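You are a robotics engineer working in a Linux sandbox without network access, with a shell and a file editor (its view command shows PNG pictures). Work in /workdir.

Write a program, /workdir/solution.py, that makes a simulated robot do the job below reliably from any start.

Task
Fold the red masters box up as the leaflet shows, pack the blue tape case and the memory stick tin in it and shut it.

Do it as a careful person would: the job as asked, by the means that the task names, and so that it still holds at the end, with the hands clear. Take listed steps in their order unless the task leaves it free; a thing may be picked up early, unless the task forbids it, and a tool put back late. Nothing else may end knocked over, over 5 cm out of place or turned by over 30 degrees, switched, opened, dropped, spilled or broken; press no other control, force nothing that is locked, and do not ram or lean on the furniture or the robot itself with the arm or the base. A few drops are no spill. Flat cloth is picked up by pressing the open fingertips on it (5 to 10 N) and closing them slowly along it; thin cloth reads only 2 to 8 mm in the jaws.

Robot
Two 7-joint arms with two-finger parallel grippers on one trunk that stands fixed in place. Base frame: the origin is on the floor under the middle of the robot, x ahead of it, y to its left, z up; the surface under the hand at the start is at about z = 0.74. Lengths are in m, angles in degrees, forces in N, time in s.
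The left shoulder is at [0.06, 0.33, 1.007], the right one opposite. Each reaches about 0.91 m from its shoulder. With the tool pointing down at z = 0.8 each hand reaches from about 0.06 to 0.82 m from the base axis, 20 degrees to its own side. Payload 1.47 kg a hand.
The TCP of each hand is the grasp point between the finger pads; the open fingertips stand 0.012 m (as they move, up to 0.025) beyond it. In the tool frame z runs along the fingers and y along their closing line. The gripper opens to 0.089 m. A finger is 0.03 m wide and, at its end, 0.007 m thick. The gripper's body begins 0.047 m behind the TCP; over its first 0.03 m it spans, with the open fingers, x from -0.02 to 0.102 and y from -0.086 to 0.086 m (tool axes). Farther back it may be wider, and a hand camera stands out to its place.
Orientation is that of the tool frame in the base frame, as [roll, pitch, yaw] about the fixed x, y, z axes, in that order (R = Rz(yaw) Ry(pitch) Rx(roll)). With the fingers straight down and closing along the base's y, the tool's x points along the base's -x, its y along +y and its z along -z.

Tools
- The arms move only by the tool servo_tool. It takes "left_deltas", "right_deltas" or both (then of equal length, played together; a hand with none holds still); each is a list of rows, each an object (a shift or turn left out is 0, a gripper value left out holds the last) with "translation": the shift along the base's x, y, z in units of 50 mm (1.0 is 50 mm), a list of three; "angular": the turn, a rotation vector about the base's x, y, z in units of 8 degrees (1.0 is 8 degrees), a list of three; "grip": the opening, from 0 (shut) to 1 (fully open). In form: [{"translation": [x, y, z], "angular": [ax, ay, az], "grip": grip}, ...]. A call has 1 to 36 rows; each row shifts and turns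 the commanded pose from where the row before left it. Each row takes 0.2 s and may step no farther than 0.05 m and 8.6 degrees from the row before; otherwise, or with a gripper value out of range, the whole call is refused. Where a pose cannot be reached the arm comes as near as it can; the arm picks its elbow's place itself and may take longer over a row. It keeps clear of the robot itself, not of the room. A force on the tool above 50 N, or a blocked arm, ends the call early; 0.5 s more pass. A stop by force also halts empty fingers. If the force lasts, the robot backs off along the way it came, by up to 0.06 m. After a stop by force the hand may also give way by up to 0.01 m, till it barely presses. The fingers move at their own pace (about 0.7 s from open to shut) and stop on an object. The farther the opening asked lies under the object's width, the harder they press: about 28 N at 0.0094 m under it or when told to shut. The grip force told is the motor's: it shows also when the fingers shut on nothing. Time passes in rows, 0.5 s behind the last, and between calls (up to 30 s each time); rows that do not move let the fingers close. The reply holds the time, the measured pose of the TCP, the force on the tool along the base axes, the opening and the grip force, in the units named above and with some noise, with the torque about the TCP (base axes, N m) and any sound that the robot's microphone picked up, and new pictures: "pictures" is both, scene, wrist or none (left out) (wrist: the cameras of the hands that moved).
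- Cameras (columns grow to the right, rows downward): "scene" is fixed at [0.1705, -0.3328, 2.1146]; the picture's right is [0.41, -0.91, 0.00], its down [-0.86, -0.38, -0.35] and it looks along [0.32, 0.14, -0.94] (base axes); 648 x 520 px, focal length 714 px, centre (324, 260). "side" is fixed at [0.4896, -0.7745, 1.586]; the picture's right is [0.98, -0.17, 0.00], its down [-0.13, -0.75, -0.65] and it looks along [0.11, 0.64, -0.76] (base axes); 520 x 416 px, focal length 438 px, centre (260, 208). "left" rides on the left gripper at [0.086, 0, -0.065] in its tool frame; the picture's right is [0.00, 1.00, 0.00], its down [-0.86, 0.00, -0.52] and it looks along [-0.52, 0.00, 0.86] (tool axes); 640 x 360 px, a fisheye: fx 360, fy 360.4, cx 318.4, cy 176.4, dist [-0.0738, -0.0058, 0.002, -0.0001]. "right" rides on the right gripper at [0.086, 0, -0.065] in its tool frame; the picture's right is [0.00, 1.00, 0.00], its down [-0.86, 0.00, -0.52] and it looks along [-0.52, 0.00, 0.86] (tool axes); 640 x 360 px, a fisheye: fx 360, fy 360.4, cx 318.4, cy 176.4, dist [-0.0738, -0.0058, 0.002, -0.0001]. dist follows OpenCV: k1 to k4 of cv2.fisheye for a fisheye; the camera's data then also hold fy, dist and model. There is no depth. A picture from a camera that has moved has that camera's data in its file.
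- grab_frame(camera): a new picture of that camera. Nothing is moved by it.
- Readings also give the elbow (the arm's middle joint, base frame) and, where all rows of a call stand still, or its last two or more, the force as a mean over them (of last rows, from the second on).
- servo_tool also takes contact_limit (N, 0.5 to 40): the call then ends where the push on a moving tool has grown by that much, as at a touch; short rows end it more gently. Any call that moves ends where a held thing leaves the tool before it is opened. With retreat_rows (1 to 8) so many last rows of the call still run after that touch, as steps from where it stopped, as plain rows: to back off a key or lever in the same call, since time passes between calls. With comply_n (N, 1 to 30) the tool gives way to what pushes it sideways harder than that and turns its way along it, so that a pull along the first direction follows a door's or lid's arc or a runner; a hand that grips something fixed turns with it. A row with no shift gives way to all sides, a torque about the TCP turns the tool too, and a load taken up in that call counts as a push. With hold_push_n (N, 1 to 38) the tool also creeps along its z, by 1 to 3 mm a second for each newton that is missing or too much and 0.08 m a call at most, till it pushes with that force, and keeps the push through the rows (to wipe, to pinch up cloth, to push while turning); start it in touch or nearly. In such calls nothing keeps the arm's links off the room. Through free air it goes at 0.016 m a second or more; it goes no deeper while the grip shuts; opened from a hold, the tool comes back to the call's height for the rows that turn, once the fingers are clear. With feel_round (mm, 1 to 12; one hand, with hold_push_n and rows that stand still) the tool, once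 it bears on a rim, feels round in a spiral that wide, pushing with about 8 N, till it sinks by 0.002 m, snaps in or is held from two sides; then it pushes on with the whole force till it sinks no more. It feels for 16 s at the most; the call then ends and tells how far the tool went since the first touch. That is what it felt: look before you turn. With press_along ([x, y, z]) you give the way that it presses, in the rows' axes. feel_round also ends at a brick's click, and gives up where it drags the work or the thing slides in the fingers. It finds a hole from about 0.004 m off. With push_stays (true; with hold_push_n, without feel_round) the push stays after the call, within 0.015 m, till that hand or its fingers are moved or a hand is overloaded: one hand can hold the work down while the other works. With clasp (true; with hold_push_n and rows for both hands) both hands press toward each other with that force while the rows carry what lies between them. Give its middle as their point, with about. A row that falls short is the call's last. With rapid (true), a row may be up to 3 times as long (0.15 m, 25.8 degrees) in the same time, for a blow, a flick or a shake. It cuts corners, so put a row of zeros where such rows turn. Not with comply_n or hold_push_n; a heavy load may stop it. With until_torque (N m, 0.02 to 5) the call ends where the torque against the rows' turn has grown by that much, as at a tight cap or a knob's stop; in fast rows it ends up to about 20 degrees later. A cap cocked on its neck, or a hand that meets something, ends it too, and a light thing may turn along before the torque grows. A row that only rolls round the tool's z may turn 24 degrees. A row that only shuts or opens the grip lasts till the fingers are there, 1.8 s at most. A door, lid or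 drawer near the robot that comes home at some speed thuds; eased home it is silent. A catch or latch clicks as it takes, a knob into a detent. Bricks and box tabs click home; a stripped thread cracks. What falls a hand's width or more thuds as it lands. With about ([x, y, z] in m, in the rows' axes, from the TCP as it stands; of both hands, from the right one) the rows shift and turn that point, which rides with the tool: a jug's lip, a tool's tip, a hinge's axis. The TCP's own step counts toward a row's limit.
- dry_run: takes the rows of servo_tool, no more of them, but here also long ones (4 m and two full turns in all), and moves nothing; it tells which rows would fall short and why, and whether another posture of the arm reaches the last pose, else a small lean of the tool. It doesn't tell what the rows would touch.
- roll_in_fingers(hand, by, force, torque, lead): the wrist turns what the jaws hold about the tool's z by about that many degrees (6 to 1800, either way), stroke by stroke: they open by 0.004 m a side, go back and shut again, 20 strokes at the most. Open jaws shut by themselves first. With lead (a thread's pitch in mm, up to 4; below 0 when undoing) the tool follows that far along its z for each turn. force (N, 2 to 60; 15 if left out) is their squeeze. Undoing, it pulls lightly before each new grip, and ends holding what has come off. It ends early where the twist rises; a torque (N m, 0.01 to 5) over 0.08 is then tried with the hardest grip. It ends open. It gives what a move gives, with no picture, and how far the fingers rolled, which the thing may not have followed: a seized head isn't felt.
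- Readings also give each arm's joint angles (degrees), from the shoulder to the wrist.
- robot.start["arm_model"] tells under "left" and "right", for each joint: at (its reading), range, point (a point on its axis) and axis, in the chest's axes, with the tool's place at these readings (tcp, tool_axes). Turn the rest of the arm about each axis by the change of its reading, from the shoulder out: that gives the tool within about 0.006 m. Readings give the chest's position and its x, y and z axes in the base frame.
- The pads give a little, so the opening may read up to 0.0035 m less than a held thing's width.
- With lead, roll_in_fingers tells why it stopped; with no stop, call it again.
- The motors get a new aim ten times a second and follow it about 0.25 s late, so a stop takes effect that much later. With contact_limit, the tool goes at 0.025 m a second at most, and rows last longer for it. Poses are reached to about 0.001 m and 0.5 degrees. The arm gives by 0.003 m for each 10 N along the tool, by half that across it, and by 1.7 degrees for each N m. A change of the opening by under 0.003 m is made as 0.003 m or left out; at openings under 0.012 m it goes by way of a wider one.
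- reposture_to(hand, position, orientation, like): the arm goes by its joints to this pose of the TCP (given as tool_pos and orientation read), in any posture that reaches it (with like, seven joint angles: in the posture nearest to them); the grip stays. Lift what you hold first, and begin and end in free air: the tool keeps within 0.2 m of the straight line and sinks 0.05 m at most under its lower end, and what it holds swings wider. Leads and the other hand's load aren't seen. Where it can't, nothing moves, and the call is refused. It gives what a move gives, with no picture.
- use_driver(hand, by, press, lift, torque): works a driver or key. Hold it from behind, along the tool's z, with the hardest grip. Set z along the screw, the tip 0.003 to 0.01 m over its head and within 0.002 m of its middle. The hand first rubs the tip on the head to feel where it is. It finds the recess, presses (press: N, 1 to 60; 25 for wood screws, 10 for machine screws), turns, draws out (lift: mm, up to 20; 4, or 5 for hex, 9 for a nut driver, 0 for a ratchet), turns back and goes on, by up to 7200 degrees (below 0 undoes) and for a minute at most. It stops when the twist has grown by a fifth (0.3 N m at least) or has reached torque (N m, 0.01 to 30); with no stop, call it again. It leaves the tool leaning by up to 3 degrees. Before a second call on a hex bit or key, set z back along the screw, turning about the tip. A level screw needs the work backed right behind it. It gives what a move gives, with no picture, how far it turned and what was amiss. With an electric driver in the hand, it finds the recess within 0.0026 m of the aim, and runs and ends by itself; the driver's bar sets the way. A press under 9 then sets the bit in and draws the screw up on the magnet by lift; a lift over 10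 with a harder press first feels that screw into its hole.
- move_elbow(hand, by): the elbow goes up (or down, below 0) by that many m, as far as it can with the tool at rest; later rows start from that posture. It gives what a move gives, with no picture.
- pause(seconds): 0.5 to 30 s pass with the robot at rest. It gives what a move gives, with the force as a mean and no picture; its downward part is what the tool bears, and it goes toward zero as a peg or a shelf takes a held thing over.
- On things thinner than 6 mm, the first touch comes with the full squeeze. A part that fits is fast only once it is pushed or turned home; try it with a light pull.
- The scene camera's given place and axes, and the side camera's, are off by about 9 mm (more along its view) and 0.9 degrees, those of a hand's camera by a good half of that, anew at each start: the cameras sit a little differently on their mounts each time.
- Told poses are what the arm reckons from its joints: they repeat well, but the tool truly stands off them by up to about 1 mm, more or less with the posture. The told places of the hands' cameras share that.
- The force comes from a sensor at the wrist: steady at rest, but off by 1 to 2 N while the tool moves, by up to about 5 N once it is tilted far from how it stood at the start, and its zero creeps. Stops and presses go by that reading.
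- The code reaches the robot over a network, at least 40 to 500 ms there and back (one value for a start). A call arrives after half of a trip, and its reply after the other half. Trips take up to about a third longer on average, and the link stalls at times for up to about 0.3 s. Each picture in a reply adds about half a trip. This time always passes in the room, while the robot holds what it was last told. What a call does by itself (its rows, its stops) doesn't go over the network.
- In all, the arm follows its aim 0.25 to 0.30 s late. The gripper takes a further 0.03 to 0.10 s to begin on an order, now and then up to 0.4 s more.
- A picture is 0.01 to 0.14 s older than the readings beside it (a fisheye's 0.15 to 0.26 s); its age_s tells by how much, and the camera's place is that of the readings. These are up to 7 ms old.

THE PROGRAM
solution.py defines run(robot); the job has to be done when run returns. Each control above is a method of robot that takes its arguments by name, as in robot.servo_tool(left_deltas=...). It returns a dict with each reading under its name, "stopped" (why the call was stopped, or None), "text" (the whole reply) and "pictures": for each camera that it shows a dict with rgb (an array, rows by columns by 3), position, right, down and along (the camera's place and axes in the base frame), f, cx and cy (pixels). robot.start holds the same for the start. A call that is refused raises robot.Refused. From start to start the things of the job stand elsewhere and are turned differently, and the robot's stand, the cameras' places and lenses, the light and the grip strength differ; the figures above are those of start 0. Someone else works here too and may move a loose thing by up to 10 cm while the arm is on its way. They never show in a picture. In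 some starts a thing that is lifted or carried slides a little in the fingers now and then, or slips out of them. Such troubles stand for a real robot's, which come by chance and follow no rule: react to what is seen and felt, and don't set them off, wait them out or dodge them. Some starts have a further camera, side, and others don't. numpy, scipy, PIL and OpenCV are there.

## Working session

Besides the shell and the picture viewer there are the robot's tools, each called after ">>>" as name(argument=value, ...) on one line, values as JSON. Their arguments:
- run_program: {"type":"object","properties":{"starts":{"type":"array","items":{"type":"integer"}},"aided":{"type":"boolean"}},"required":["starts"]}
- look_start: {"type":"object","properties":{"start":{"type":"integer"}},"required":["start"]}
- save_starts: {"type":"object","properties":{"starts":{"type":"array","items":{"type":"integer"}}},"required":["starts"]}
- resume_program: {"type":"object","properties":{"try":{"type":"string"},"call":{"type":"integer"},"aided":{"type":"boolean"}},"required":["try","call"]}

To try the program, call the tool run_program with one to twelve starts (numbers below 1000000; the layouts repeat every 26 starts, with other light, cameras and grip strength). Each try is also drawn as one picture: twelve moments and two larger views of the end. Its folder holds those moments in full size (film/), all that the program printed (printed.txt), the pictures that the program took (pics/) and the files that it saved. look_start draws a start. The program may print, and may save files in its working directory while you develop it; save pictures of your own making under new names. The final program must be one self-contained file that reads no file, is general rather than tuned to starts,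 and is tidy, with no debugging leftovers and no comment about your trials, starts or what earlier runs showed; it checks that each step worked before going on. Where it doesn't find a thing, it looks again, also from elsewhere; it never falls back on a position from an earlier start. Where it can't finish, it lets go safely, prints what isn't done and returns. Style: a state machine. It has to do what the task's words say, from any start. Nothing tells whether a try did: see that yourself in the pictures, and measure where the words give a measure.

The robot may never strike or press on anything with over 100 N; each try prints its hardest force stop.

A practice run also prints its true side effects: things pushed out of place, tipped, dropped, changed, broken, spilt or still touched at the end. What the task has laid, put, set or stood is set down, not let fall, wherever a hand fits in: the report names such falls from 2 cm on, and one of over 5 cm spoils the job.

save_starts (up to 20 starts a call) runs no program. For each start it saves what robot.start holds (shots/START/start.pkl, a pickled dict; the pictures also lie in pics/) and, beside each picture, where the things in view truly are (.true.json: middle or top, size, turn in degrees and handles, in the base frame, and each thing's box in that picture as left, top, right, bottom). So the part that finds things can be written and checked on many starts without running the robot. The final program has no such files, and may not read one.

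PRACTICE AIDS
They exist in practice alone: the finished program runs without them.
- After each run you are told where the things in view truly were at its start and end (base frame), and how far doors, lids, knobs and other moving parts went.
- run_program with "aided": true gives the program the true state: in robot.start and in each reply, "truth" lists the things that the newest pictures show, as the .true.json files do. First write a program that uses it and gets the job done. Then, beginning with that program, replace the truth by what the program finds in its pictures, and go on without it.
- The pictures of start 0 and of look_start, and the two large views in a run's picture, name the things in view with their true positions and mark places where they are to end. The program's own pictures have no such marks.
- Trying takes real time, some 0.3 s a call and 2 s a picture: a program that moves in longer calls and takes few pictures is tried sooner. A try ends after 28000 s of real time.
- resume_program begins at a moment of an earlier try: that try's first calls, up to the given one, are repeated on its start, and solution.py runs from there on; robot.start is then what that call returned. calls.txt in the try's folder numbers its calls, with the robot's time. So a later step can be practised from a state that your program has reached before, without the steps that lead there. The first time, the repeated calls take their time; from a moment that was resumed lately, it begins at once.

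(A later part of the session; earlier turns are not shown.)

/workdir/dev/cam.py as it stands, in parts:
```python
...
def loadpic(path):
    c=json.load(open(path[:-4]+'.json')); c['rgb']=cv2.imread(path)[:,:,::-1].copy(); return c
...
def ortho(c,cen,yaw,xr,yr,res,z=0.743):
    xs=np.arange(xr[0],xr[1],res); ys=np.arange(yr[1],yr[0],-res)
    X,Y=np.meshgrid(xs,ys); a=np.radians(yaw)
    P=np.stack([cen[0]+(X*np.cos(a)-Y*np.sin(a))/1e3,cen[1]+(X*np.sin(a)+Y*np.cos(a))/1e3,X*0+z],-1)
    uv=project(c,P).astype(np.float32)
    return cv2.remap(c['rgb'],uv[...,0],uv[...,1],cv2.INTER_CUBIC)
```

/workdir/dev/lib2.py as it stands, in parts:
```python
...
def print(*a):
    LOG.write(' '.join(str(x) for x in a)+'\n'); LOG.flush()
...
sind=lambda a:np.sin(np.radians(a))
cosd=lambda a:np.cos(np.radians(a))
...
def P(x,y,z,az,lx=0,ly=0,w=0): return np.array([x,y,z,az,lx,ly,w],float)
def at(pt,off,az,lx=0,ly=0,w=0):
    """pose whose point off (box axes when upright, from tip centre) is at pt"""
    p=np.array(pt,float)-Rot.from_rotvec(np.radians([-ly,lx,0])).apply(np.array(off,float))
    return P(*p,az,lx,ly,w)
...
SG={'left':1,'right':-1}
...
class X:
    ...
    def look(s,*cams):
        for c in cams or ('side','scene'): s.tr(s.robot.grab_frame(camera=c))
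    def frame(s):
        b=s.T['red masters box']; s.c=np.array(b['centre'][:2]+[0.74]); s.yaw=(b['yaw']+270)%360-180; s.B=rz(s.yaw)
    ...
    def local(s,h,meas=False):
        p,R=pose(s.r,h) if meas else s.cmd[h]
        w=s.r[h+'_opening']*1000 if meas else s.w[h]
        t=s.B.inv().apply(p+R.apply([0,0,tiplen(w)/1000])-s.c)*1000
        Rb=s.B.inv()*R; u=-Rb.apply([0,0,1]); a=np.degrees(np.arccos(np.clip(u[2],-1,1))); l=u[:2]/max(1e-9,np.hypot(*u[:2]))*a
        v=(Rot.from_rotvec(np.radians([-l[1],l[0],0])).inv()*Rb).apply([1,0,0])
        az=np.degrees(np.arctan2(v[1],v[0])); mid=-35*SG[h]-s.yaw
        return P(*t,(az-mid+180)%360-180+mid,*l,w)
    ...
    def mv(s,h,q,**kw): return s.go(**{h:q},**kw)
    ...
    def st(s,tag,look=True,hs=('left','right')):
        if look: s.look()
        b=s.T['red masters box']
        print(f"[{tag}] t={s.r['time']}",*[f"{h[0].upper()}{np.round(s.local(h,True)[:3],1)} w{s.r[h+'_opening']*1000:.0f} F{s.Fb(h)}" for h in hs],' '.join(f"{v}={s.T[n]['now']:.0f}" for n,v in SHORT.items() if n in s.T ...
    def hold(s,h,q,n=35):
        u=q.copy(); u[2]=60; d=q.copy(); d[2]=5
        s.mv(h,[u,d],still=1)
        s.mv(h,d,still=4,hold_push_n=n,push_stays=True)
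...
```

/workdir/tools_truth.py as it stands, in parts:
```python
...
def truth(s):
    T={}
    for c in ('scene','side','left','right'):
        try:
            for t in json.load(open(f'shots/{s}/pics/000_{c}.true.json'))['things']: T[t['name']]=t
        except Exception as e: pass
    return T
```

```bash
cd /workdir && echo ------- && cat dev/lib2.py && echo ------- && cat dev/steps.py && echo ------- && cat dev/e4.py
```

```text
-------
import numpy as np, cv2, time, pickle
from scipy.spatial.transform import Rotation as Rot
LOG=open('log.txt','w')
def print(*a):
    LOG.write(' '.join(str(x) for x in a)+'\n'); LOG.flush()
np.set_printoptions(suppress=True,precision=2,linewidth=200)
DOWN=Rot.from_euler('xyz',[180,0,0],degrees=True)   # camera toward +x
def rz(a): return Rot.from_euler('z',a,degrees=True)
sind=lambda a:np.sin(np.radians(a))
cosd=lambda a:np.cos(np.radians(a))
def tiplen(w): return 12+np.sqrt(55**2-(35.465-(88.9-w)/2)**2)-42.04
def orient(az,lx=0,ly=0): return Rot.from_rotvec(np.radians([-ly,lx,0]))*rz(az)*DOWN
def P(x,y,z,az,lx=0,ly=0,w=0): return np.array([x,y,z,az,lx,ly,w],float)
def at(pt,off,az,lx=0,ly=0,w=0):
    """pose whose point off (box axes when upright, from tip centre) is at pt"""
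    p=np.array(pt,float)-Rot.from_rotvec(np.radians([-ly,lx,0])).apply(np.array(off,float))
    return P(*p,az,lx,ly,w)
def pose(r,h):
    return np.array(r[h+'_tool_pos']), Rot.from_euler('xyz',r[h+'_orientation'],degrees=True)
class Kin:
    def __init__(s,start,h):
        m=start['arm_model'][h]; c=np.array(start['chest position']); A=np.array(start['chest axes']).T
        s.at=np.radians(m['at']); s.lim=np.radians(m['range'])
        s.pt=np.array(m['point'])@A.T+c; s.ax=np.array(m['axis'])@A.T; s.ax/=np.linalg.norm(s.ax,axis=1)[:,None]
        s.tcp=A@np.array(m['tcp'])+c; s.R=Rot.from_matrix(A@np.array(m['tool_axes']).T).as_matrix()
    def fk(s,q):
        R=np.eye(3); t=np.zeros(3); P=[];Z=[]
        for i in range(7):
            P.append(R@s.pt[i]+t); Z.append(R@s.ax[i])
            Ri=Rot.from_rotvec(s.ax[i]*(q[i]-s.at[i])).as_matrix()
            t=R@(s.pt[i]-Ri@s.pt[i])+t; R=R@Ri
        return R@s.tcp+t,R@s.R,np.array(P),np.array(Z)
    def ik(s,p,R,q):
        q=np.array(q,float)
        for i in range(60):
            p0,R0,Pt,Z=s.fk(q)
            e=np.r_[p-p0,0.3*(R*Rot.from_matrix(R0).inv()).as_rotvec()]
            J=np.vstack([np.cross(Z,p0-Pt).T,0.3*Z.T])
            q+=np.clip(J.T@np.linalg.solve(J@J.T+1e-4*np.eye(6),e),-.3,.3)
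        return q
SG={'left':1,'right':-1}
SHORT={'left side':'LS','right side':'RS','left front ear':'LF','right front ear':'RF','left back ear':'LB','right back ear':'RB','front wall':'FW','wall top':'WT','inner wall':'IW','back wall':'BW','lid':'LID','left lid wing':'LW','right lid wing':'RW','lid flap':'FL'}
class X:
    def __init__(s,robot):
        s.robot=robot; s.r=robot.start; s.T={}; s.upd(s.r)
        s.cmd={h:pose(s.r,h) for h in SG}; s.w={h:s.r[h+'_opening']*1000 for h in SG}
        if 'red masters box' not in s.T: s.look()
        s.frame()
    def upd(s,r):
        s.r=r; s.tr(r)
    def tr(s,r):
        for t in r.get('truth') or []: s.T[t['name'].replace('red masters box ','')]=t
    def look(s,*cams):
        for c in cams or ('side','scene'): s.tr(s.robot.grab_frame(camera=c))
    def frame(s):
        b=s.T['red masters box']; s.c=np.array(b['centre'][:2]+[0.74]); s.yaw=(b['yaw']+270)%360-180; s.B=rz(s.yaw)
    def sync(s,h): s.cmd[h]=pose(s.r,h)
    def world(s,q):
        R=s.B*orient(*q[3:6])
        return s.c+s.B.apply(q[:3]/1000)-R.apply([0,0,tiplen(q[6])/1000]),R
    def local(s,h,meas=False):
        p,R=pose(s.r,h) if meas else s.cmd[h]
        w=s.r[h+'_opening']*1000 if meas else s.w[h]
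        t=s.B.inv().apply(p+R.apply([0,0,tiplen(w)/1000])-s.c)*1000
        Rb=s.B.inv()*R; u=-Rb.apply([0,0,1]); a=np.degrees(np.arccos(np.clip(u[2],-1,1))); l=u[:2]/max(1e-9,np.hypot(*u[:2]))*a
        v=(Rot.from_rotvec(np.radians([-l[1],l[0],0])).inv()*Rb).apply([1,0,0])
        az=np.degrees(np.arctan2(v[1],v[0])); mid=-35*SG[h]-s.yaw
        return P(*t,(az-mid+180)%360-180+mid,*l,w)
    def home(s,h,q):
        p,R=s.world(q); sg=SG[h]
        k=Kin(s.robot.start,h)
        q0=np.radians([35,10,0,110,0,60,sg*(q[3]+s.yaw)+35])
        like=np.degrees(k.ik(p,R,q0))
        s.upd(s.robot.reposture_to(hand=h,position=list(p),orientation=list(R.as_euler('xyz',degrees=True)),like=list(like)))
        s.sync(h)
    def go(s,left=None,right=None,step=45,astep=8,still=0,**kw):
        W={h:(w if isinstance(w,list) else [w]) for h,w in (('left',left),('right',right)) if w is not None}
        K=max(len(w) for w in W.values())
        rows={h:[] for h in W}; cur={h:s.local(h) for h in W}
        for k in range(K):
            seg={h:(cur[h],w[min(k,len(w)-1)]) for h,w in W.items()}
            n=int(max(max(1,np.ceil((np.linalg.norm(b[:3]-a[:3])+0.45*np.linalg.norm(b[4:6]-a[4:6]))/step-1e-6),np.ceil(np.linalg.norm(b[3:6]-a[3:6])/astep-1e-6)) for a,b in seg.values()))
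            for h,(a,b) in seg.items():
                for i in range(1,n+1):
                    q=a+(b-a)*i/n; p1,R1=s.world(q); p0,R0=s.cmd[h]
                    o={'translation':list((p1-p0)/0.05),'angular':list(np.degrees((R1*R0.inv()).as_rotvec())/8)}
                    if abs(q[6]-s.w[h])>1e-6: o['grip']=float(np.clip(q[6]/88.9,0,1))
                    rows[h].append(o); s.cmd[h]=(p1,R1); s.w[h]=q[6]
                cur[h]=b
        for h in rows: rows[h]+=[{'translation':[0,0,0]}]*still
        N=len(next(iter(rows.values())))
        pic=kw.pop('pictures','none')
        for i in range(0,N,36):
            r=s.robot.servo_tool(**{h+'_deltas':v[i:i+36] for h,v in rows.items()},pictures=pic if i+36>=N else 'none',**kw)
            s.upd(r)
            for l in r['text'].split('\n'):
                if any(k in l for k in ('reach','sound','heard','clear','click')): print('   !',l[:200])
            if r['stopped']:
                if 'as was asked' not in r['stopped']: print('   STOP',r['stopped'][:200])
                break
        if r['stopped'] or 'out of reach' in r['text'] or 'hold_push_n' in kw:
            for h in rows: s.sync(h)
        return r
    def mv(s,h,q,**kw): return s.go(**{h:q},**kw)
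    def Fb(s,h):
        return np.round(s.B.inv().apply(s.r.get(h+'_mean force',s.r[h+'_wrist_force'])),1)
    def st(s,tag,look=True,hs=('left','right')):
        if look: s.look()
        b=s.T['red masters box']
        print(f"[{tag}] t={s.r['time']}",*[f"{h[0].upper()}{np.round(s.local(h,True)[:3],1)} w{s.r[h+'_opening']*1000:.0f} F{s.Fb(h)}" for h in hs],' '.join(f"{v}={s.T[n]['now']:.0f}" for n,v in SHORT.items() if n in s.T and abs(s.T[n]['now'])>0.6),np.round(s.B.inv().apply(np.array(b['centre'])-s.c)*1000),b['yaw'],b['tilt'])
    def hold(s,h,q,n=35):
        u=q.copy(); u[2]=60; d=q.copy(); d[2]=5
        s.mv(h,[u,d],still=1)
        s.mv(h,d,still=4,hold_push_n=n,push_stays=True)
    def up(s,h,z=70):
        q=s.local(h); q[2]=z
        if s.mv(h,q)['stopped']: s.mv(h,q)
-------
OTH={'left':'right','right':'left'}
def side(x,h):
    g=SG[h]; az=90*g
    T=lambda y,z:P(0,g*(y+15),z,az)
    x.mv(h,[T(137,60),T(137,4)],still=1)
    x.mv(h,T(137,-6),step=2,contact_limit=2)
    z0=x.local(h,True)[2]
    pre=16
    x.mv(h,T(129.5-pre,z0-0.6),step=4,still=1)
    x.st('pre',False)
    x.mv(h,[T(91.5+(38-pre)*cosd(a),z0+(38-pre*np.interp(a,[0,50],[0,0.6]))*sind(a)) for a in range(5,56,5)])
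    x.st('lifted')
    x.mv(h,[T(135,25),T(135,4)],step=15)
    x.st('rel')
    arc=lambda a,r=30:T(91.5+r*cosd(a)+1.5*sind(a),1.5+r*sind(a)-1.5*cosd(a))
    x.mv(h,[T(126,8),T(120,18),T(108,26)]+[arc(a) for a in range(90,136,15)],step=8,still=3); x.st('135')
    for i in range(2):
        x.mv(h,[arc(a) for a in (120,105,90,105,120,135)],step=8,still=3)
    x.mv(h,[arc(a) for a in (120,105,90)]+[T(115,30),T(120,70)],step=10); x.st('done')
def ear(x,h,e,top=160):
    g=SG[h]; az=90*g
    def T(a,z=12,r=28):
        u=np.array([e*cosd(a),-g*sind(a)]); n=np.array([e*sind(a),g*cosd(a)])
        c=np.array([68*e,g*95])+r*u+(1.5+abs(n[0])*9+abs(n[1])*15)*n
        return P(*c,z,az)
    x.mv(h,[T(-30,70),T(-30)])
    x.mv(h,[T(a) for a in range(-10,top+1,10)],still=3); x.st('ear in')
    x.mv(h,[T(a) for a in range(top-20,59,-20)]+[T(60,70)]); x.st('ear rel')

def front(x,h,y=12):
    g=SG[h]; az=90*g
    T=lambda px,z,w=0,lx=0:at([px,g*y,z],[w/2+7,0,0],az,lx,0,w)   # outer tip corner of rear finger
    x.mv(h,[T(-165,60),T(-165,4)],still=1)
    x.mv(h,T(-165,-6),step=2,contact_limit=2)
    z0=x.local(h,True)[2]
    pre=11; L=83
    x.mv(h,T(-71.5-L+pre,z0-0.6),step=4,still=1)
    x.st('pre',False)
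    x.mv(h,[T(-71.5-(L-pre)*cosd(a),z0+(L-pre*np.interp(a,[0,50],[0,0.6]))*sind(a)) for a in range(3,49,3)])
    x.st('lifted')
    x.mv(h,[T(-160,55),T(-165,12)],step=15)
    x.st('rel')
    w=45
    x.mv(h,[T(-71.5-5-L*cosd(a)-1.5*sind(a),L*sind(a)-15,w) for a in range(20,91,10)],step=10,still=1)
    x.st('wall up')
def roll(x,h,y=12):
    g=SG[h]; az=90*g; w=45
    T=lambda px,z,w=0,lx=0:at([px,g*y,z],[w/2+7,0,0],az,lx,0,w)   # outer tip corner of rear finger
    U=lambda px,z,w=0,lx=0:at([px,g*y,z],[w/2,0,0],az,lx,0,w)   # pad tip corner of rear finger
    r=29
    for f in (20,40,60,80,90):
        x.mv(h,T(-70+r*sind(f)-1.5*cosd(f)+4*f/90,40+r*cosd(f)+2*sind(f),w),step=6,still=1); x.st(f'roll {f}')
    for f,w in ((105,45),(120,40),(135,30),(150,22),(165,16),(180,11)):
        x.mv(h,U(-65+(r-3)*sind(f)-1.5*cosd(f),39.5+(r-3)*cosd(f)+1.5*sind(f),w),step=4,still=2); x.st(f'roll {f}')
-------
def run(robot):
    x=X(robot)
    x.home('left',P(0,200,150,90)); x.home('right',P(0,-200,150,-90))
    print(x.r['left_joint angles'],x.r['right_joint angles'])
    x.hold('right',P(0,-50,0,-90,w=55)); x.st('hold'); x.frame()
    side(x,'left')
    x.up('right'); x.go(right=P(0,-160,70,-90)); x.look(); x.frame()
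    x.hold('left',P(0,50,0,90,w=55)); x.st('hold'); x.frame()
    side(x,'right')
    ear(x,'right',-1); ear(x,'right',1)
    x.go(right=P(0,-160,70,-90));x.up('left'); x.go(left=P(0,160,70,90)); x.look(); x.frame()
    x.hold('right',P(0,-50,0,-90,w=55)); x.st('hold'); x.frame()
    ear(x,'left',-1); ear(x,'left',1)
    x.go(left=P(-100,100,70,90));x.up('right',30); x.look(); x.frame()
    x.hold('right',P(30,-58,0,-90,w=25)); x.st('hold'); x.frame()
    front(x,'left'); roll(x,'left')
    q=x.local('left'); q[6]=35; x.mv('left',q,still=2); x.st('open'); x.up('left',90); x.st('up')
    x.mv('left',P(-20,60,100,90,w=88),still=2,pictures='wrist')
    x.up('right'); x.st('end')
```

```bash
cd /workdir && ls runs && cat runs/014_start25/calls.txt | head -100 && ./L 200 | tail -60
```

```text
003_start0
004_start0
005_start25
006_start25
007_start25
008_start25
009_start25
010_start25
011_start25
012_start24
013_start25
014_start25
1 5.8 s reposture_to
2 11.4 s reposture_to
3 13.8 s servo_tool
4 16.0 s servo_tool
5 16.2 s grab_frame
6 16.5 s grab_frame
7 18.7 s servo_tool
8 20.2 s servo_tool
9 22.3 s servo_tool
10 25.8 s servo_tool
11 26.0 s grab_frame
12 26.3 s grab_frame
13 28.3 s servo_tool
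14 28.5 s grab_frame
15 28.8 s grab_frame
16 32.4 s servo_tool
17 32.6 s grab_frame
18 32.9 s grab_frame
19 35.6 s servo_tool
20 38.1 s servo_tool
21 41.8 s servo_tool
22 42.0 s grab_frame
23 42.3 s grab_frame
24 43.4 s servo_tool
25 44.6 s servo_tool
26 46.7 s servo_tool
27 46.9 s grab_frame
28 47.2 s grab_frame
29 49.8 s servo_tool
30 52.1 s servo_tool
31 52.3 s grab_frame
32 52.6 s grab_frame
33 55.0 s servo_tool
34 56.5 s servo_tool
35 59.2 s servo_tool
36 62.1 s servo_tool
37 62.3 s grab_frame
38 62.6 s grab_frame
39 64.5 s servo_tool
40 64.7 s grab_frame
41 65.0 s grab_frame
42 68.6 s servo_tool
43 68.8 s grab_frame
44 69.1 s grab_frame
45 71.8 s servo_tool
46 74.3 s servo_tool
47 77.3 s servo_tool
48 77.5 s grab_frame
49 77.8 s grab_frame
50 79.4 s servo_tool
51 84.3 s servo_tool
52 84.5 s grab_frame
53 84.8 s grab_frame
54 87.0 s servo_tool
55 87.2 s grab_frame
56 87.5 s grab_frame
57 89.9 s servo_tool
58 94.8 s servo_tool
59 95.0 s grab_frame
60 95.3 s grab_frame
61 97.6 s servo_tool
62 97.8 s grab_frame
63 98.1 s grab_frame
64 99.7 s servo_tool
65 100.9 s servo_tool
66 101.9 s servo_tool
67 103.2 s servo_tool
68 103.4 s grab_frame
69 103.7 s grab_frame
70 106.6 s servo_tool
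71 108.3 s servo_tool
72 108.5 s grab_frame
73 108.8 s grab_frame
74 111.2 s servo_tool
75 116.7 s servo_tool
76 116.9 s grab_frame
77 117.2 s grab_frame
78 119.5 s servo_tool
79 119.7 s grab_frame
80 119.9 s grab_frame
81 122.3 s servo_tool
82 127.3 s servo_tool
83 127.5 s grab_frame
84 127.8 s grab_frame
85 130.0 s servo_tool
86 130.2 s grab_frame
87 130.5 s grab_frame
88 133.1 s servo_tool
89 134.2 s servo_tool
90 135.3 s servo_tool
91 135.5 s grab_frame
92 135.8 s grab_frame
93 137.4 s servo_tool
94 139.1 s servo_tool
95 139.3 s grab_frame
96 139.6 s grab_frame
97 141.7 s servo_tool
98 143.2 s servo_tool
99 145.4 s servo_tool
100 150.1 s servo_tool
/workdir/runs/014_start25
[23.5, 16.1, -9.6, 105.5, 3.2, 58.7, 96.4] [21.7, 7.9, -7.5, 116.5, 1.4, 55.6, 109.4]
[hold] t=16.0 L[ -0.7 199.7 163.2] w89 F[-0. -0.  0.] R[  2.9 -49.5   2.3] w58 F[-7.7 -7.5 26.5]  [1. 1. 1.] -95.0 0
[pre] t=22.3 L[ -0.1 144.2   0.7] w0 F[-4.1 18.3  5.9] R[  1.5 -50.3   2.5] w58 F[-9.  -8.5 34.5]  [1. 0. 1.] -96.0 0
[lifted] t=25.8 L[  1.3 133.8  26.8] w0 F[-3.5 17.4  9.3] R[  2.4 -50.8   2.7] w58 F[-7.9 -9.3 33.9] LS=44 [ 2. -1.  1.] -96.0 0
[rel] t=28.3 L[  0.3 150.6   4. ] w0 F[-0.2 -0.1  0.2] R[  2.5 -50.8   2.7] w58 F[-7.9 -8.9 33.9] LS=19 [ 2. -1.  1.] -96.0 0
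[135] t=32.4 L[ 0.5 87.6 25.9] w0 F[-1.4  2.6  3.2] R[  2.6 -50.6   2.9] w58 F[-7.2 -8.7 33.9] LS=130 [ 2. -1.  1.] -96.0 0
[done] t=41.8 L[  0.4 135.2  69.2] w0 F[-0.2 -0.   0. ] R[  2.8 -50.2   2.9] w58 F[-6.8 -8.2 33.7] LS=74 [2. 0. 1.] -96.0 0
   STOP stopped in row 2 (right hand): the held thing left the tool; the commanded pose is now the measured one
[hold] t=52.1 L[ 3.  49.5  2.5] w58 F[-9.1  4.4 26.1] R[  -0.1 -159.1   70.4] w0 F[ 0.2 -0.2 -0.1] LS=74 [ 1. -1.  1.] -96.0 0
[pre] t=59.2 L[ 3.9 51.1  2.6] w58 F[-10.    7.   35.4] R[   1.7 -142.6    0.4] w0 F[ -2.4 -19.5   7.3] LS=74 [2. 1. 1.] -96.0 0
[lifted] t=62.1 L[ 4.  51.6  2.5] w57 F[-8.9  7.1 34.6] R[   2.3 -133.9   24.6] w0 F[ -2.6 -21.    9.6] LS=74 RS=40 [3. 2. 1.] -96.0 0
[rel] t=64.5 L[ 4.4 51.8  2.4] w58 F[-8.9  6.5 35. ] R[  -0.2 -150.2    3.9] w0 F[ 0.2 -0.2  0.1] LS=74 RS=16 [3. 2. 1.] -96.0 0
[135] t=68.6 L[ 4.5 51.7  2.4] w58 F[-8.6  6.4 34.6] R[  1.6 -87.2  25.8] w0 F[ 0.4 -2.9  3.6] LS=74 RS=128 [3. 2. 1.] -96.0 0
[done] t=77.3 L[ 4.6 51.3  2.4] w58 F[-8.3  5.9 34.5] R[  -0.6 -135.1   69.3] w0 F[ 0.4 -0.5  0. ] LS=74 RS=74 [4. 1. 1.] -96.0 0
[ear in] t=84.3 L[ 4.6 51.3  2.6] w58 F[-8.   5.7 34.2] R[-48.4 -67.1  11.6] w0 F[0.1 0.2 0.5] LS=74 RS=70 RF=156 [4. 1. 1.] -96.0 0
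[ear rel] t=87.0 L[ 4.7 51.2  2.6] w58 F[-7.8  5.6 33.8] R[-97.3 -79.4  69.6] w0 F[ 0.5 -0.1 -0.1] LS=74 RS=70 RF=84 [4. 1. 1.] -96.0 0
[ear in] t=94.8 L[ 4.9 50.6  2.6] w58 F[-7.6  5.3 33.9] R[ 48.2 -68.   12.1] w0 F[0.7 0.1 0.1] LS=74 RS=70 RF=84 RB=163 [4. 1. 1.] -96.0 0
[ear rel] t=97.6 L[ 5.  50.5  2.6] w58 F[-7.6  5.2 34. ] R[ 96.3 -79.2  69.3] w0 F[ 0.5 -0.4 -0.6] LS=74 RS=70 RF=84 RB=88 [4. 0. 1.] -96.0 0
   STOP stopped in row 2 (left hand): the held thing left the tool; the commanded pose is now the measured one
[hold] t=108.3 L[ -4.9 159.1  70.9] w0 F[-0.1  0.   0.1] R[  2.7 -48.9   2.6] w58 F[-6.6 -6.6 23. ] LS=74 RS=70 RF=84 RB=88 [2. 1. 1.] -96.0 0
[ear in] t=116.7 L[-48.1  67.6  12.1] w0 F[-0.1 -0.6  0.4] R[  1.6 -49.5   2.6] w58 F[-8.4 -8.2 34.2] LS=71 RS=70 LF=156 RF=84 RB=88 [-0.  1.  1.] -96.0 0
[ear rel] t=119.5 L[-97.5  79.1  70.3] w0 F[-0.2 -0.   0.2] R[  1.7 -49.3   2.6] w58 F[-7.9 -8.1 33.9] LS=71 RS=70 LF=86 RF=84 RB=88 [1. 1. 1.] -96.0 0
[ear in] t=127.3 L[47.6 68.  12.4] w0 F[ 0.1 -0.5  0.4] R[  2.  -48.9   2.6] w58 F[-7.3 -7.3 33.5] LS=71 RS=70 LF=86 RF=84 LB=157 RB=88 [1. 1. 1.] -96.0 0
[ear rel] t=130.0 L[95.6 80.1 69.4] w0 F[-0.1  0.1 -0.3] R[  2.3 -48.5   2.6] w58 F[-7.2 -7.  33.3] LS=71 RS=70 LF=86 RF=84 LB=84 RB=88 [1. 1. 1.] -96.0 0
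   STOP stopped in row 1 (right hand): the held thing left the tool; the commanded pose is now the measured one
[hold] t=139.1 L[-101.    98.9   70. ] w0 F[-0.2 -0.1  0.2] R[ 33.5 -56.5   2.7] w26 F[-7.2 -5.5 22.1] LS=71 RS=70 LF=86 RF=84 LB=84 RB=88 [2. 2. 1.] -96.0 0
[pre] t=145.4 L[-155.5   12.6    0.3] w0 F[-10.4   0.9   6.3] R[ 34.5 -57.4   2.9] w26 F[-6.  -5.3 32.9] LS=71 RS=70 LF=86 RF=84 LB=84 RB=88 [3. 1. 1.] -96.0 0
[lifted] t=150.1 L[-127.    12.4   57.2] w0 F[-0.2 -0.1  0.3] R[ 35.1 -57.1   2.6] w26 F[-5.3 -5.1 33.5] LS=71 RS=70 LF=86 RF=84 LB=84 RB=88 [4. 1. 1.] -96.0 0
[rel] t=152.6 L[-173.3   12.4   11.5] w0 F[-0.1 -0.  -0.3] R[ 35.2 -56.9   2.6] w26 F[-5.  -4.9 33.5] LS=71 RS=70 LF=86 RF=84 LB=84 RB=88 [4. 1. 1.] -96.0 0
[wall up] t=157.3 L[-107.9   12.7   67.5] w45 F[-0.1 -0.   0.2] R[ 35.4 -56.6   2.6] w26 F[-4.7 -4.3 33.3] LS=71 RS=70 LF=86 RF=84 LB=84 RB=88 [5. 2. 1.] -96.0 0
[roll 20] t=159.4 L[-90.8  12.5  68.1] w45 F[-0.4 -0.   0.2] R[ 35.5 -56.6   2.6] w26 F[-4.4 -4.2 33.1] LS=71 RS=70 LF=86 RF=84 LB=84 RB=88 [5. 2. 1.] -96.0 0
[roll 40] t=161.4 L[-80.9  12.6  63.5] w45 F[-0.3 -0.   0.2] R[ 35.5 -56.5   2.6] w26 F[-4.2 -4.  32.9] LS=71 RS=70 LF=86 RF=84 LB=84 RB=88 [5. 2. 1.] -96.0 0
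[roll 60] t=163.3 L[-73.   12.7  55.8] w45 F[-0.2 -0.   0.2] R[ 35.7 -56.1   2.8] w26 F[-4.2 -3.8 33.1] LS=71 RS=70 LF=86 RF=84 LB=84 RB=88 [5. 2. 1.] -96.0 0
[roll 80] t=165.2 L[-68.6  12.5  46.3] w45 F[-0.2 -0.   0. ] R[ 35.8 -56.1   2.8] w26 F[-4.7 -4.  34.6] LS=71 RS=70 LF=86 RF=84 LB=84 RB=88 [5. 3. 1.] -96.0 0
[roll 90] t=166.9 L[-67.3  12.8  41.7] w45 F[0.1 0.  0.1] R[ 35.8 -56.    2.8] w26 F[-4.5 -3.9 34.4] LS=71 RS=70 LF=86 RF=84 LB=84 RB=88 [5. 3. 1.] -96.0 0
[roll 105] t=169.3 L[-62.9  12.5  34.5] w45 F[-0.  -0.2  0.2] R[ 35.9 -55.9   2.8] w26 F[-4.3 -3.8 34.3] LS=71 RS=70 LF=86 RF=84 LB=84 RB=88 [5. 3. 1.] -96.0 0
[roll 120] t=171.4 L[-62.3  12.5  27.8] w40 F[ 0.  -0.1  0.1] R[ 35.9 -55.8   2.8] w26 F[-4.1 -3.6 34.2] LS=71 RS=70 LF=86 RF=84 LB=84 RB=88 [5. 3. 1.] -96.0 0
[roll 135] t=173.5 L[-61.6  12.6  22.4] w30 F[ 0.  -0.3  0.1] R[ 36.  -55.8   2.8] w26 F[-4.  -3.4 34.1] LS=71 RS=70 LF=86 RF=84 LB=84 RB=88 [5. 3. 1.] -96.0 0
[roll 150] t=175.7 L[-62.3  12.6  17.4] w22 F[-0.  -0.1  0.1] R[ 36.1 -55.7   2.8] w26 F[-3.8 -3.3 33.9] LS=71 RS=70 LF=86 RF=84 LB=84 RB=88 [5. 3. 1.] -96.0 0
[roll 165] t=177.8 L[-65.5  12.4  14.9] w16 F[ 0.  -0.1  0.2] R[ 36.1 -55.7   2.7] w26 F[-3.6 -3.2 33.8] LS=71 RS=70 LF=86 RF=84 LB=84 RB=88 [5. 3. 1.] -96.0 0
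[roll 180] t=179.9 L[-69.9  12.5  13.5] w11 F[-0.  -0.   0.1] R[ 36.2 -55.6   2.7] w26 F[-3.5 -3.1 33.7] LS=71 RS=70 LF=86 RF=84 LB=84 RB=88 [5. 3. 1.] -96.0 0
[open] t=182.2 L[-70.5  12.2  13.6] w35 F[-0.   0.   0.2] R[ 36.2 -55.6   2.7] w26 F[-3.3 -2.9 33.7] LS=71 RS=70 LF=86 RF=84 LB=84 RB=88 [5. 3. 1.] -96.0 0
   ! left hand out of reach, approached as far as the arm can: row 2 (row 2: the arm would meet the other arm; short by 0.004 m and 0.0 degrees)
[up] t=184.0 L[-70.5  12.7  86.7] w35 F[-0.1 -0.2  0.1] R[ 36.3 -55.6   2.5] w26 F[-3.  -2.8 33.1] LS=71 RS=70 LF=86 RF=84 LB=84 RB=88 [5. 3. 1.] -96.0 0
   STOP stopped in row 2 (right hand): the held thing left the tool; the commanded pose is now the measured one
[end] t=188.3 L[-18.8  60.4  99.6] w88 F[ 0.1 -0.1  0.1] R[ 31.5 -58.8  69.1] w25 F[ 0.6 -0.1 -0.4] LS=71 RS=70 LF=86 RF=84 LB=84 RB=88 [5. 3. 2.] -96.0 0
```

View /workdir/start0/pics/000_scene.png

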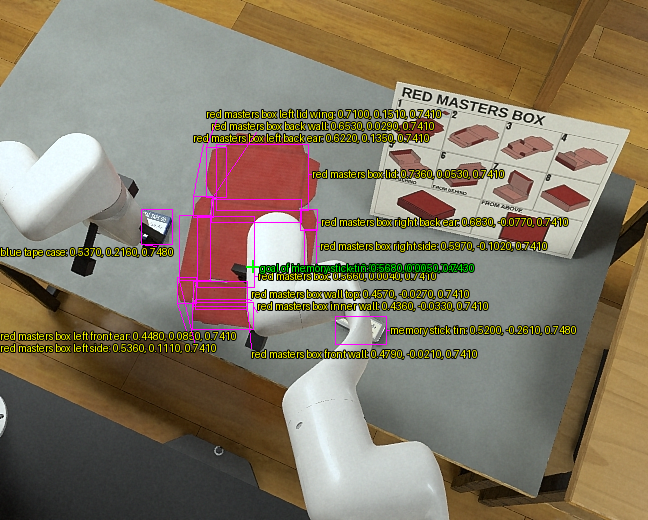

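```bash
cd /workdir && ls runs/014_start25 runs/014_start25/film runs/003_start0/pics runs/012_start24/pics | head -120; cat dev/cam.py; cat shots/0/pics/000_side.true.json | head -150
```

```text
runs/003_start0/pics:
000_left.json
000_left.png
000_right.json
000_right.png
000_scene.json
000_scene.png
000_side.json
000_side.png
002_right.json
002_right.png
003_right.json
003_right.png
005_right.json
005_right.png
007_right.json
007_right.png
009_right.json
009_right.png
010_right.json
010_right.png
011_right.json
011_right.png
011_scene.json
011_scene.png

runs/012_start24/pics:
000_left.json
000_left.png
000_right.json
000_right.png
000_scene.json
000_scene.png
000_side.json
000_side.png
003_left.json
003_left.png
005_left.json
005_left.png
006_left.json
006_left.png
007_left.json
007_left.png
008_left.json
008_left.png
009_left.json
009_left.png
011_left.json
011_left.png
012_left.json
012_left.png
013_left.json
013_left.png

runs/014_start25:
calls.txt
film
film.png
log.txt
pics
printed.txt
solution.py

runs/014_start25/film:
00_0s.png
01_29s.png
02_47s.png
03_69s.png
04_95s.png
05_117s.png
06_128s.png
07_153s.png
08_167s.png
09_178s.png
10_183s.png
11_189s.png
import numpy as np, cv2, json
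def loadpic(path):
    c=json.load(open(path[:-4]+'.json')); c['rgb']=cv2.imread(path)[:,:,::-1].copy(); return c
def project(c,P):
    Q=(P-np.array(c['position']))@np.array([c['right'],c['down'],c['along']]).T
    if c.get('model')=='fisheye':
        r=np.hypot(Q[...,0],Q[...,1]); th=np.arctan2(r,Q[...,2]); k=c['dist']
        td=th*(1+k[0]*th**2+k[1]*th**4+k[2]*th**6+k[3]*th**8)/np.maximum(r,1e-9)
        return np.stack([c['f']*Q[...,0]*td+c['cx'],c['fy']*Q[...,1]*td+c['cy']],-1)
    return np.stack([c['f']*Q[...,0]/Q[...,2]+c['cx'],c['f']*Q[...,1]/Q[...,2]+c['cy']],-1)
def ortho(c,cen,yaw,xr,yr,res,z=0.743):
    xs=np.arange(xr[0],xr[1],res); ys=np.arange(yr[1],yr[0],-res)
    X,Y=np.meshgrid(xs,ys); a=np.radians(yaw)
    P=np.stack([cen[0]+(X*np.cos(a)-Y*np.sin(a))/1e3,cen[1]+(X*np.sin(a)+Y*np.cos(a))/1e3,X*0+z],-1)
    uv=project(c,P).astype(np.float32)
    return cv2.remap(c['rgb'],uv[...,0],uv[...,1],cv2.INTER_CUBIC)
{"time_s": 0.0, "things": [{"name": "red masters box", "centre": [0.566, 0.004, 0.741], "size": [0.183, 0.143, 0.003], "yaw": -74.0, "tilt": 0, "foot_top_z": [0.74, 0.743], "box": [202, 161, 280, 225]}, {"name": "blue tape case", "centre": [0.537, 0.216, 0.748], "size": [0.08, 0.057, 0.016], "yaw": -83.0, "tilt": 0, "foot_top_z": [0.74, 0.756], "box": [207, 127, 233, 151]}, {"name": "red masters box inside", "top": [0.568, 0.005, 0.743], "size": [0.156, 0.106], "yaw": -74.0}, {"name": "memory stick tin", "centre": [0.52, -0.261, 0.748], "size": [0.094, 0.044, 0.017], "yaw": -95.0, "tilt": 0, "foot_top_z": [0.74, 0.757], "box": [225, 258, 247, 299]}, {"name": "red masters box left front ear", "centre": [0.448, 0.085, 0.741], "handles": [[0.433, 0.073, 0.741]], "moves": "turns", "axis": [-0.28, 0.96, 0.0], "pivot": [0.47, 0.092, 0.741], "now": 0.0, "shut_open":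 [90.0, 0.0], "box": [189, 169, 202, 180]}, {"name": "red masters box right front ear", "centre": [0.509, -0.127, 0.741], "handles": [[0.491, -0.128, 0.741]], "moves": "turns", "axis": [-0.28, 0.96, 0.0], "pivot": [0.531, -0.122, 0.741], "now": 0.0, "shut_open": [90.0, 0.0], "box": [212, 226, 235, 240]}, {"name": "red masters box left side", "centre": [0.536, 0.111, 0.741], "moves": "turns", "axis": [0.96, 0.28, 0.0], "pivot": [0.541, 0.092, 0.741], "now": 0.0, "shut_open": [90.0, 0.0], "box": [198, 154, 249, 177]}, {"name": "red masters box inner wall", "centre": [0.436, -0.033, 0.741], "handles": [[0.426, -0.036, 0.741]], "moves": "turns", "axis": [-0.28, 0.96, 0.0], "pivot": [0.454, -0.028, 0.741], "now": 0.0, "shut_open": [90.0, 0.0], "box": [175, 189, 211, 235]}, {"name": "red masters box wall top", "centre": [0.457, -0.027, 0.741], "moves": "turns", "axis": [-0.28, 0.96, 0.0], "pivot": [0.461, -0.026, 0.741], "now": 0.0, "shut_open": [90.0, 0.0], "box": [190, 188, 213, 231]}, {"name": "red masters box front wall", "centre": [0.479, -0.021, 0.741], "moves": "turns", "axis": [-0.28, 0.96, 0.0], "pivot": [0.497, -0.016, 0.741], "now": -0.0, "shut_open": [90.0, 0.0], "box": [191, 177, 229, 231]}, {"name": "red masters box right side", "centre": [0.597, -0.102, 0.741], "moves": "turns", "axis": [-0.96, -0.28, 0.0], "pivot": [0.591, -0.084, 0.741], "now": 0.0, "shut_open": [90.0, 0.0], "box": [230, 207, 286, 236]}, {"name": "red masters box left back ear", "centre": [0.622, 0.135, 0.741], "handles": [[0.64, 0.132, 0.741]], "moves": "turns", "axis": [0.28, -0.96, 0.0], "pivot": [0.601, 0.13, 0.741], "now": 0.0, "shut_open": [90.0, 0.0], "box": [244, 151, 263, 161]}, {"name": "red masters box back wall", "centre": [0.653, 0.029, 0.741], "moves": "turns", "axis": [0.28, -0.96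, 0.0], "pivot": [0.635, 0.024, 0.741], "now": 0.0, "shut_open": [90.0, 0.0], "box": [250, 157, 294, 206]}, {"name": "red masters box right back ear", "centre": [0.683, -0.077, 0.741], "handles": [[0.697, -0.069, 0.741]], "moves": "turns", "axis": [0.28, -0.96, 0.0], "pivot": [0.662, -0.084, 0.741], "now": 0.0, "shut_open": [90.0, 0.0], "box": [280, 202, 300, 216]}, {"name": "red masters box left lid wing", "centre": [0.71, 0.151, 0.741], "handles": [[0.716, 0.161, 0.741]], "moves": "turns", "axis": [0.96, 0.28, 0.0], "pivot": [0.712, 0.137, 0.741], "now": 0.0, "shut_open": [90.0, 0.0], "box": [264, 140, 301, 157]}, {"name": "red masters box lid", "centre": [0.736, 0.053, 0.741], "moves": "turns", "axis": [0.28, -0.96, 0.0], "pivot": [0.672, 0.034, 0.741], "now": 0.0, "shut_open": [90.0, 0.0], "box": [263, 145, 336, 200]}]}
```

```bash
cd /workdir && cat > dev/o1.py <<'E'
import sys; sys.path.insert(0,'dev'); sys.path.insert(0,'.')
from cam import *
from tools_truth import truth
ims=[]
for run,s,names in (('003_start0',0,['007_right','009_right','011_right']),('012_start24',24,['003_left','005_left','006_left'])):
    b=truth(s)['red masters box']
    for n in names:
        c=loadpic(f'runs/{run}/pics/{n}.png')
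        print(n,np.round(c['position'],3),np.round(c['along'],2))
        ims.append(ortho(c,b['centre'],b['yaw']+90,(-180,300),(-150,150),1.0))
cv2.imwrite('v/o1.png',np.vstack([np.hstack(ims[:3]),np.hstack(ims[3:])])[:,:,::-1])
E
python3 dev/o1.py; cat tools_truth.py
```

```text
007_right [ 0.513 -0.1    1.05 ] [ 0.11  0.03 -0.99]
009_right [ 0.494 -0.048  0.966] [ 0.1   0.03 -0.99]
011_right [ 0.465 -0.     0.965] [ 0.52  0.   -0.86]
003_left [0.426 0.221 1.07 ] [ 0.34  0.39 -0.86]
005_left [0.426 0.221 1.07 ] [ 0.34  0.39 -0.86]
006_left [0.426 0.221 1.07 ] [ 0.34  0.39 -0.86]
import pickle,json,cv2,numpy as np
def truth(s):
    T={}
    for c in ('scene','side','left','right'):
        try:
            for t in json.load(open(f'shots/{s}/pics/000_{c}.true.json'))['things']: T[t['name']]=t
        except Exception as e: pass
    return T
```

View /workdir/v/o1.png

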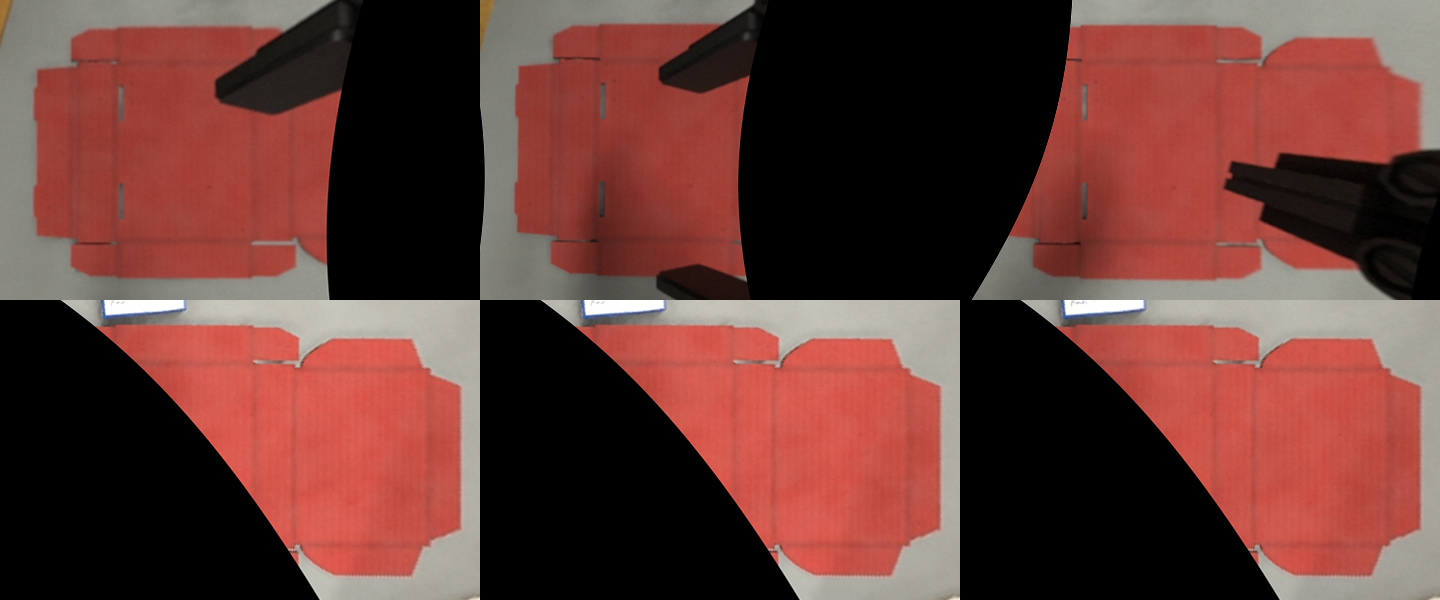

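```bash
cd /workdir && cat > dev/e5.py <<'E'
def front(x,h,y=12):
    g=SG[h]; az=90*g
    T=lambda px,z,w=0,lx=0:at([px,g*y,z],[w/2+7,0,0],az,lx,0,w)   # outer tip corner of rear finger
    x.mv(h,[T(-162,60),T(-162,4)],still=1)
    x.mv(h,T(-162,-6),step=2,contact_limit=2)
    z0=x.local(h,True)[2]; print('z0',z0)
    x.mv(h,T(-162,z0+0.3),still=2); x.st('free',False)
    x.mv(h,T(-140,z0+0.3),step=3,contact_limit=3); x.st('edge',False)
    e=x.local(h,True)[0]+7
    L=-71.5-e; print('edge',e)
    pre=9
    x.mv(h,T(e+pre,z0+0.2),step=4,still=1)
    x.st('pre',False)
    for aa in (range(3,16,3),range(18,31,3),range(33,49,3)):
        x.mv(h,[T(-71.5-(L-pre)*cosd(a),z0+(L-pre*np.interp(a,[0,50],[0,0.6]))*sind(a)) for a in aa])
        x.st('lifted')
    x.mv(h,[T(-160,55),T(-165,8)],step=15)
    x.st('rel')
def run(robot):
    x=X(robot)
    x.look(); x.frame()
    x.hold('right',P(30,-58,0,-90,w=25)); x.st('hold'); x.frame()
    front(x,'left')
E
cat dev/lib2.py dev/steps.py dev/e5.py > solution.py
```

```text
(no output)
```

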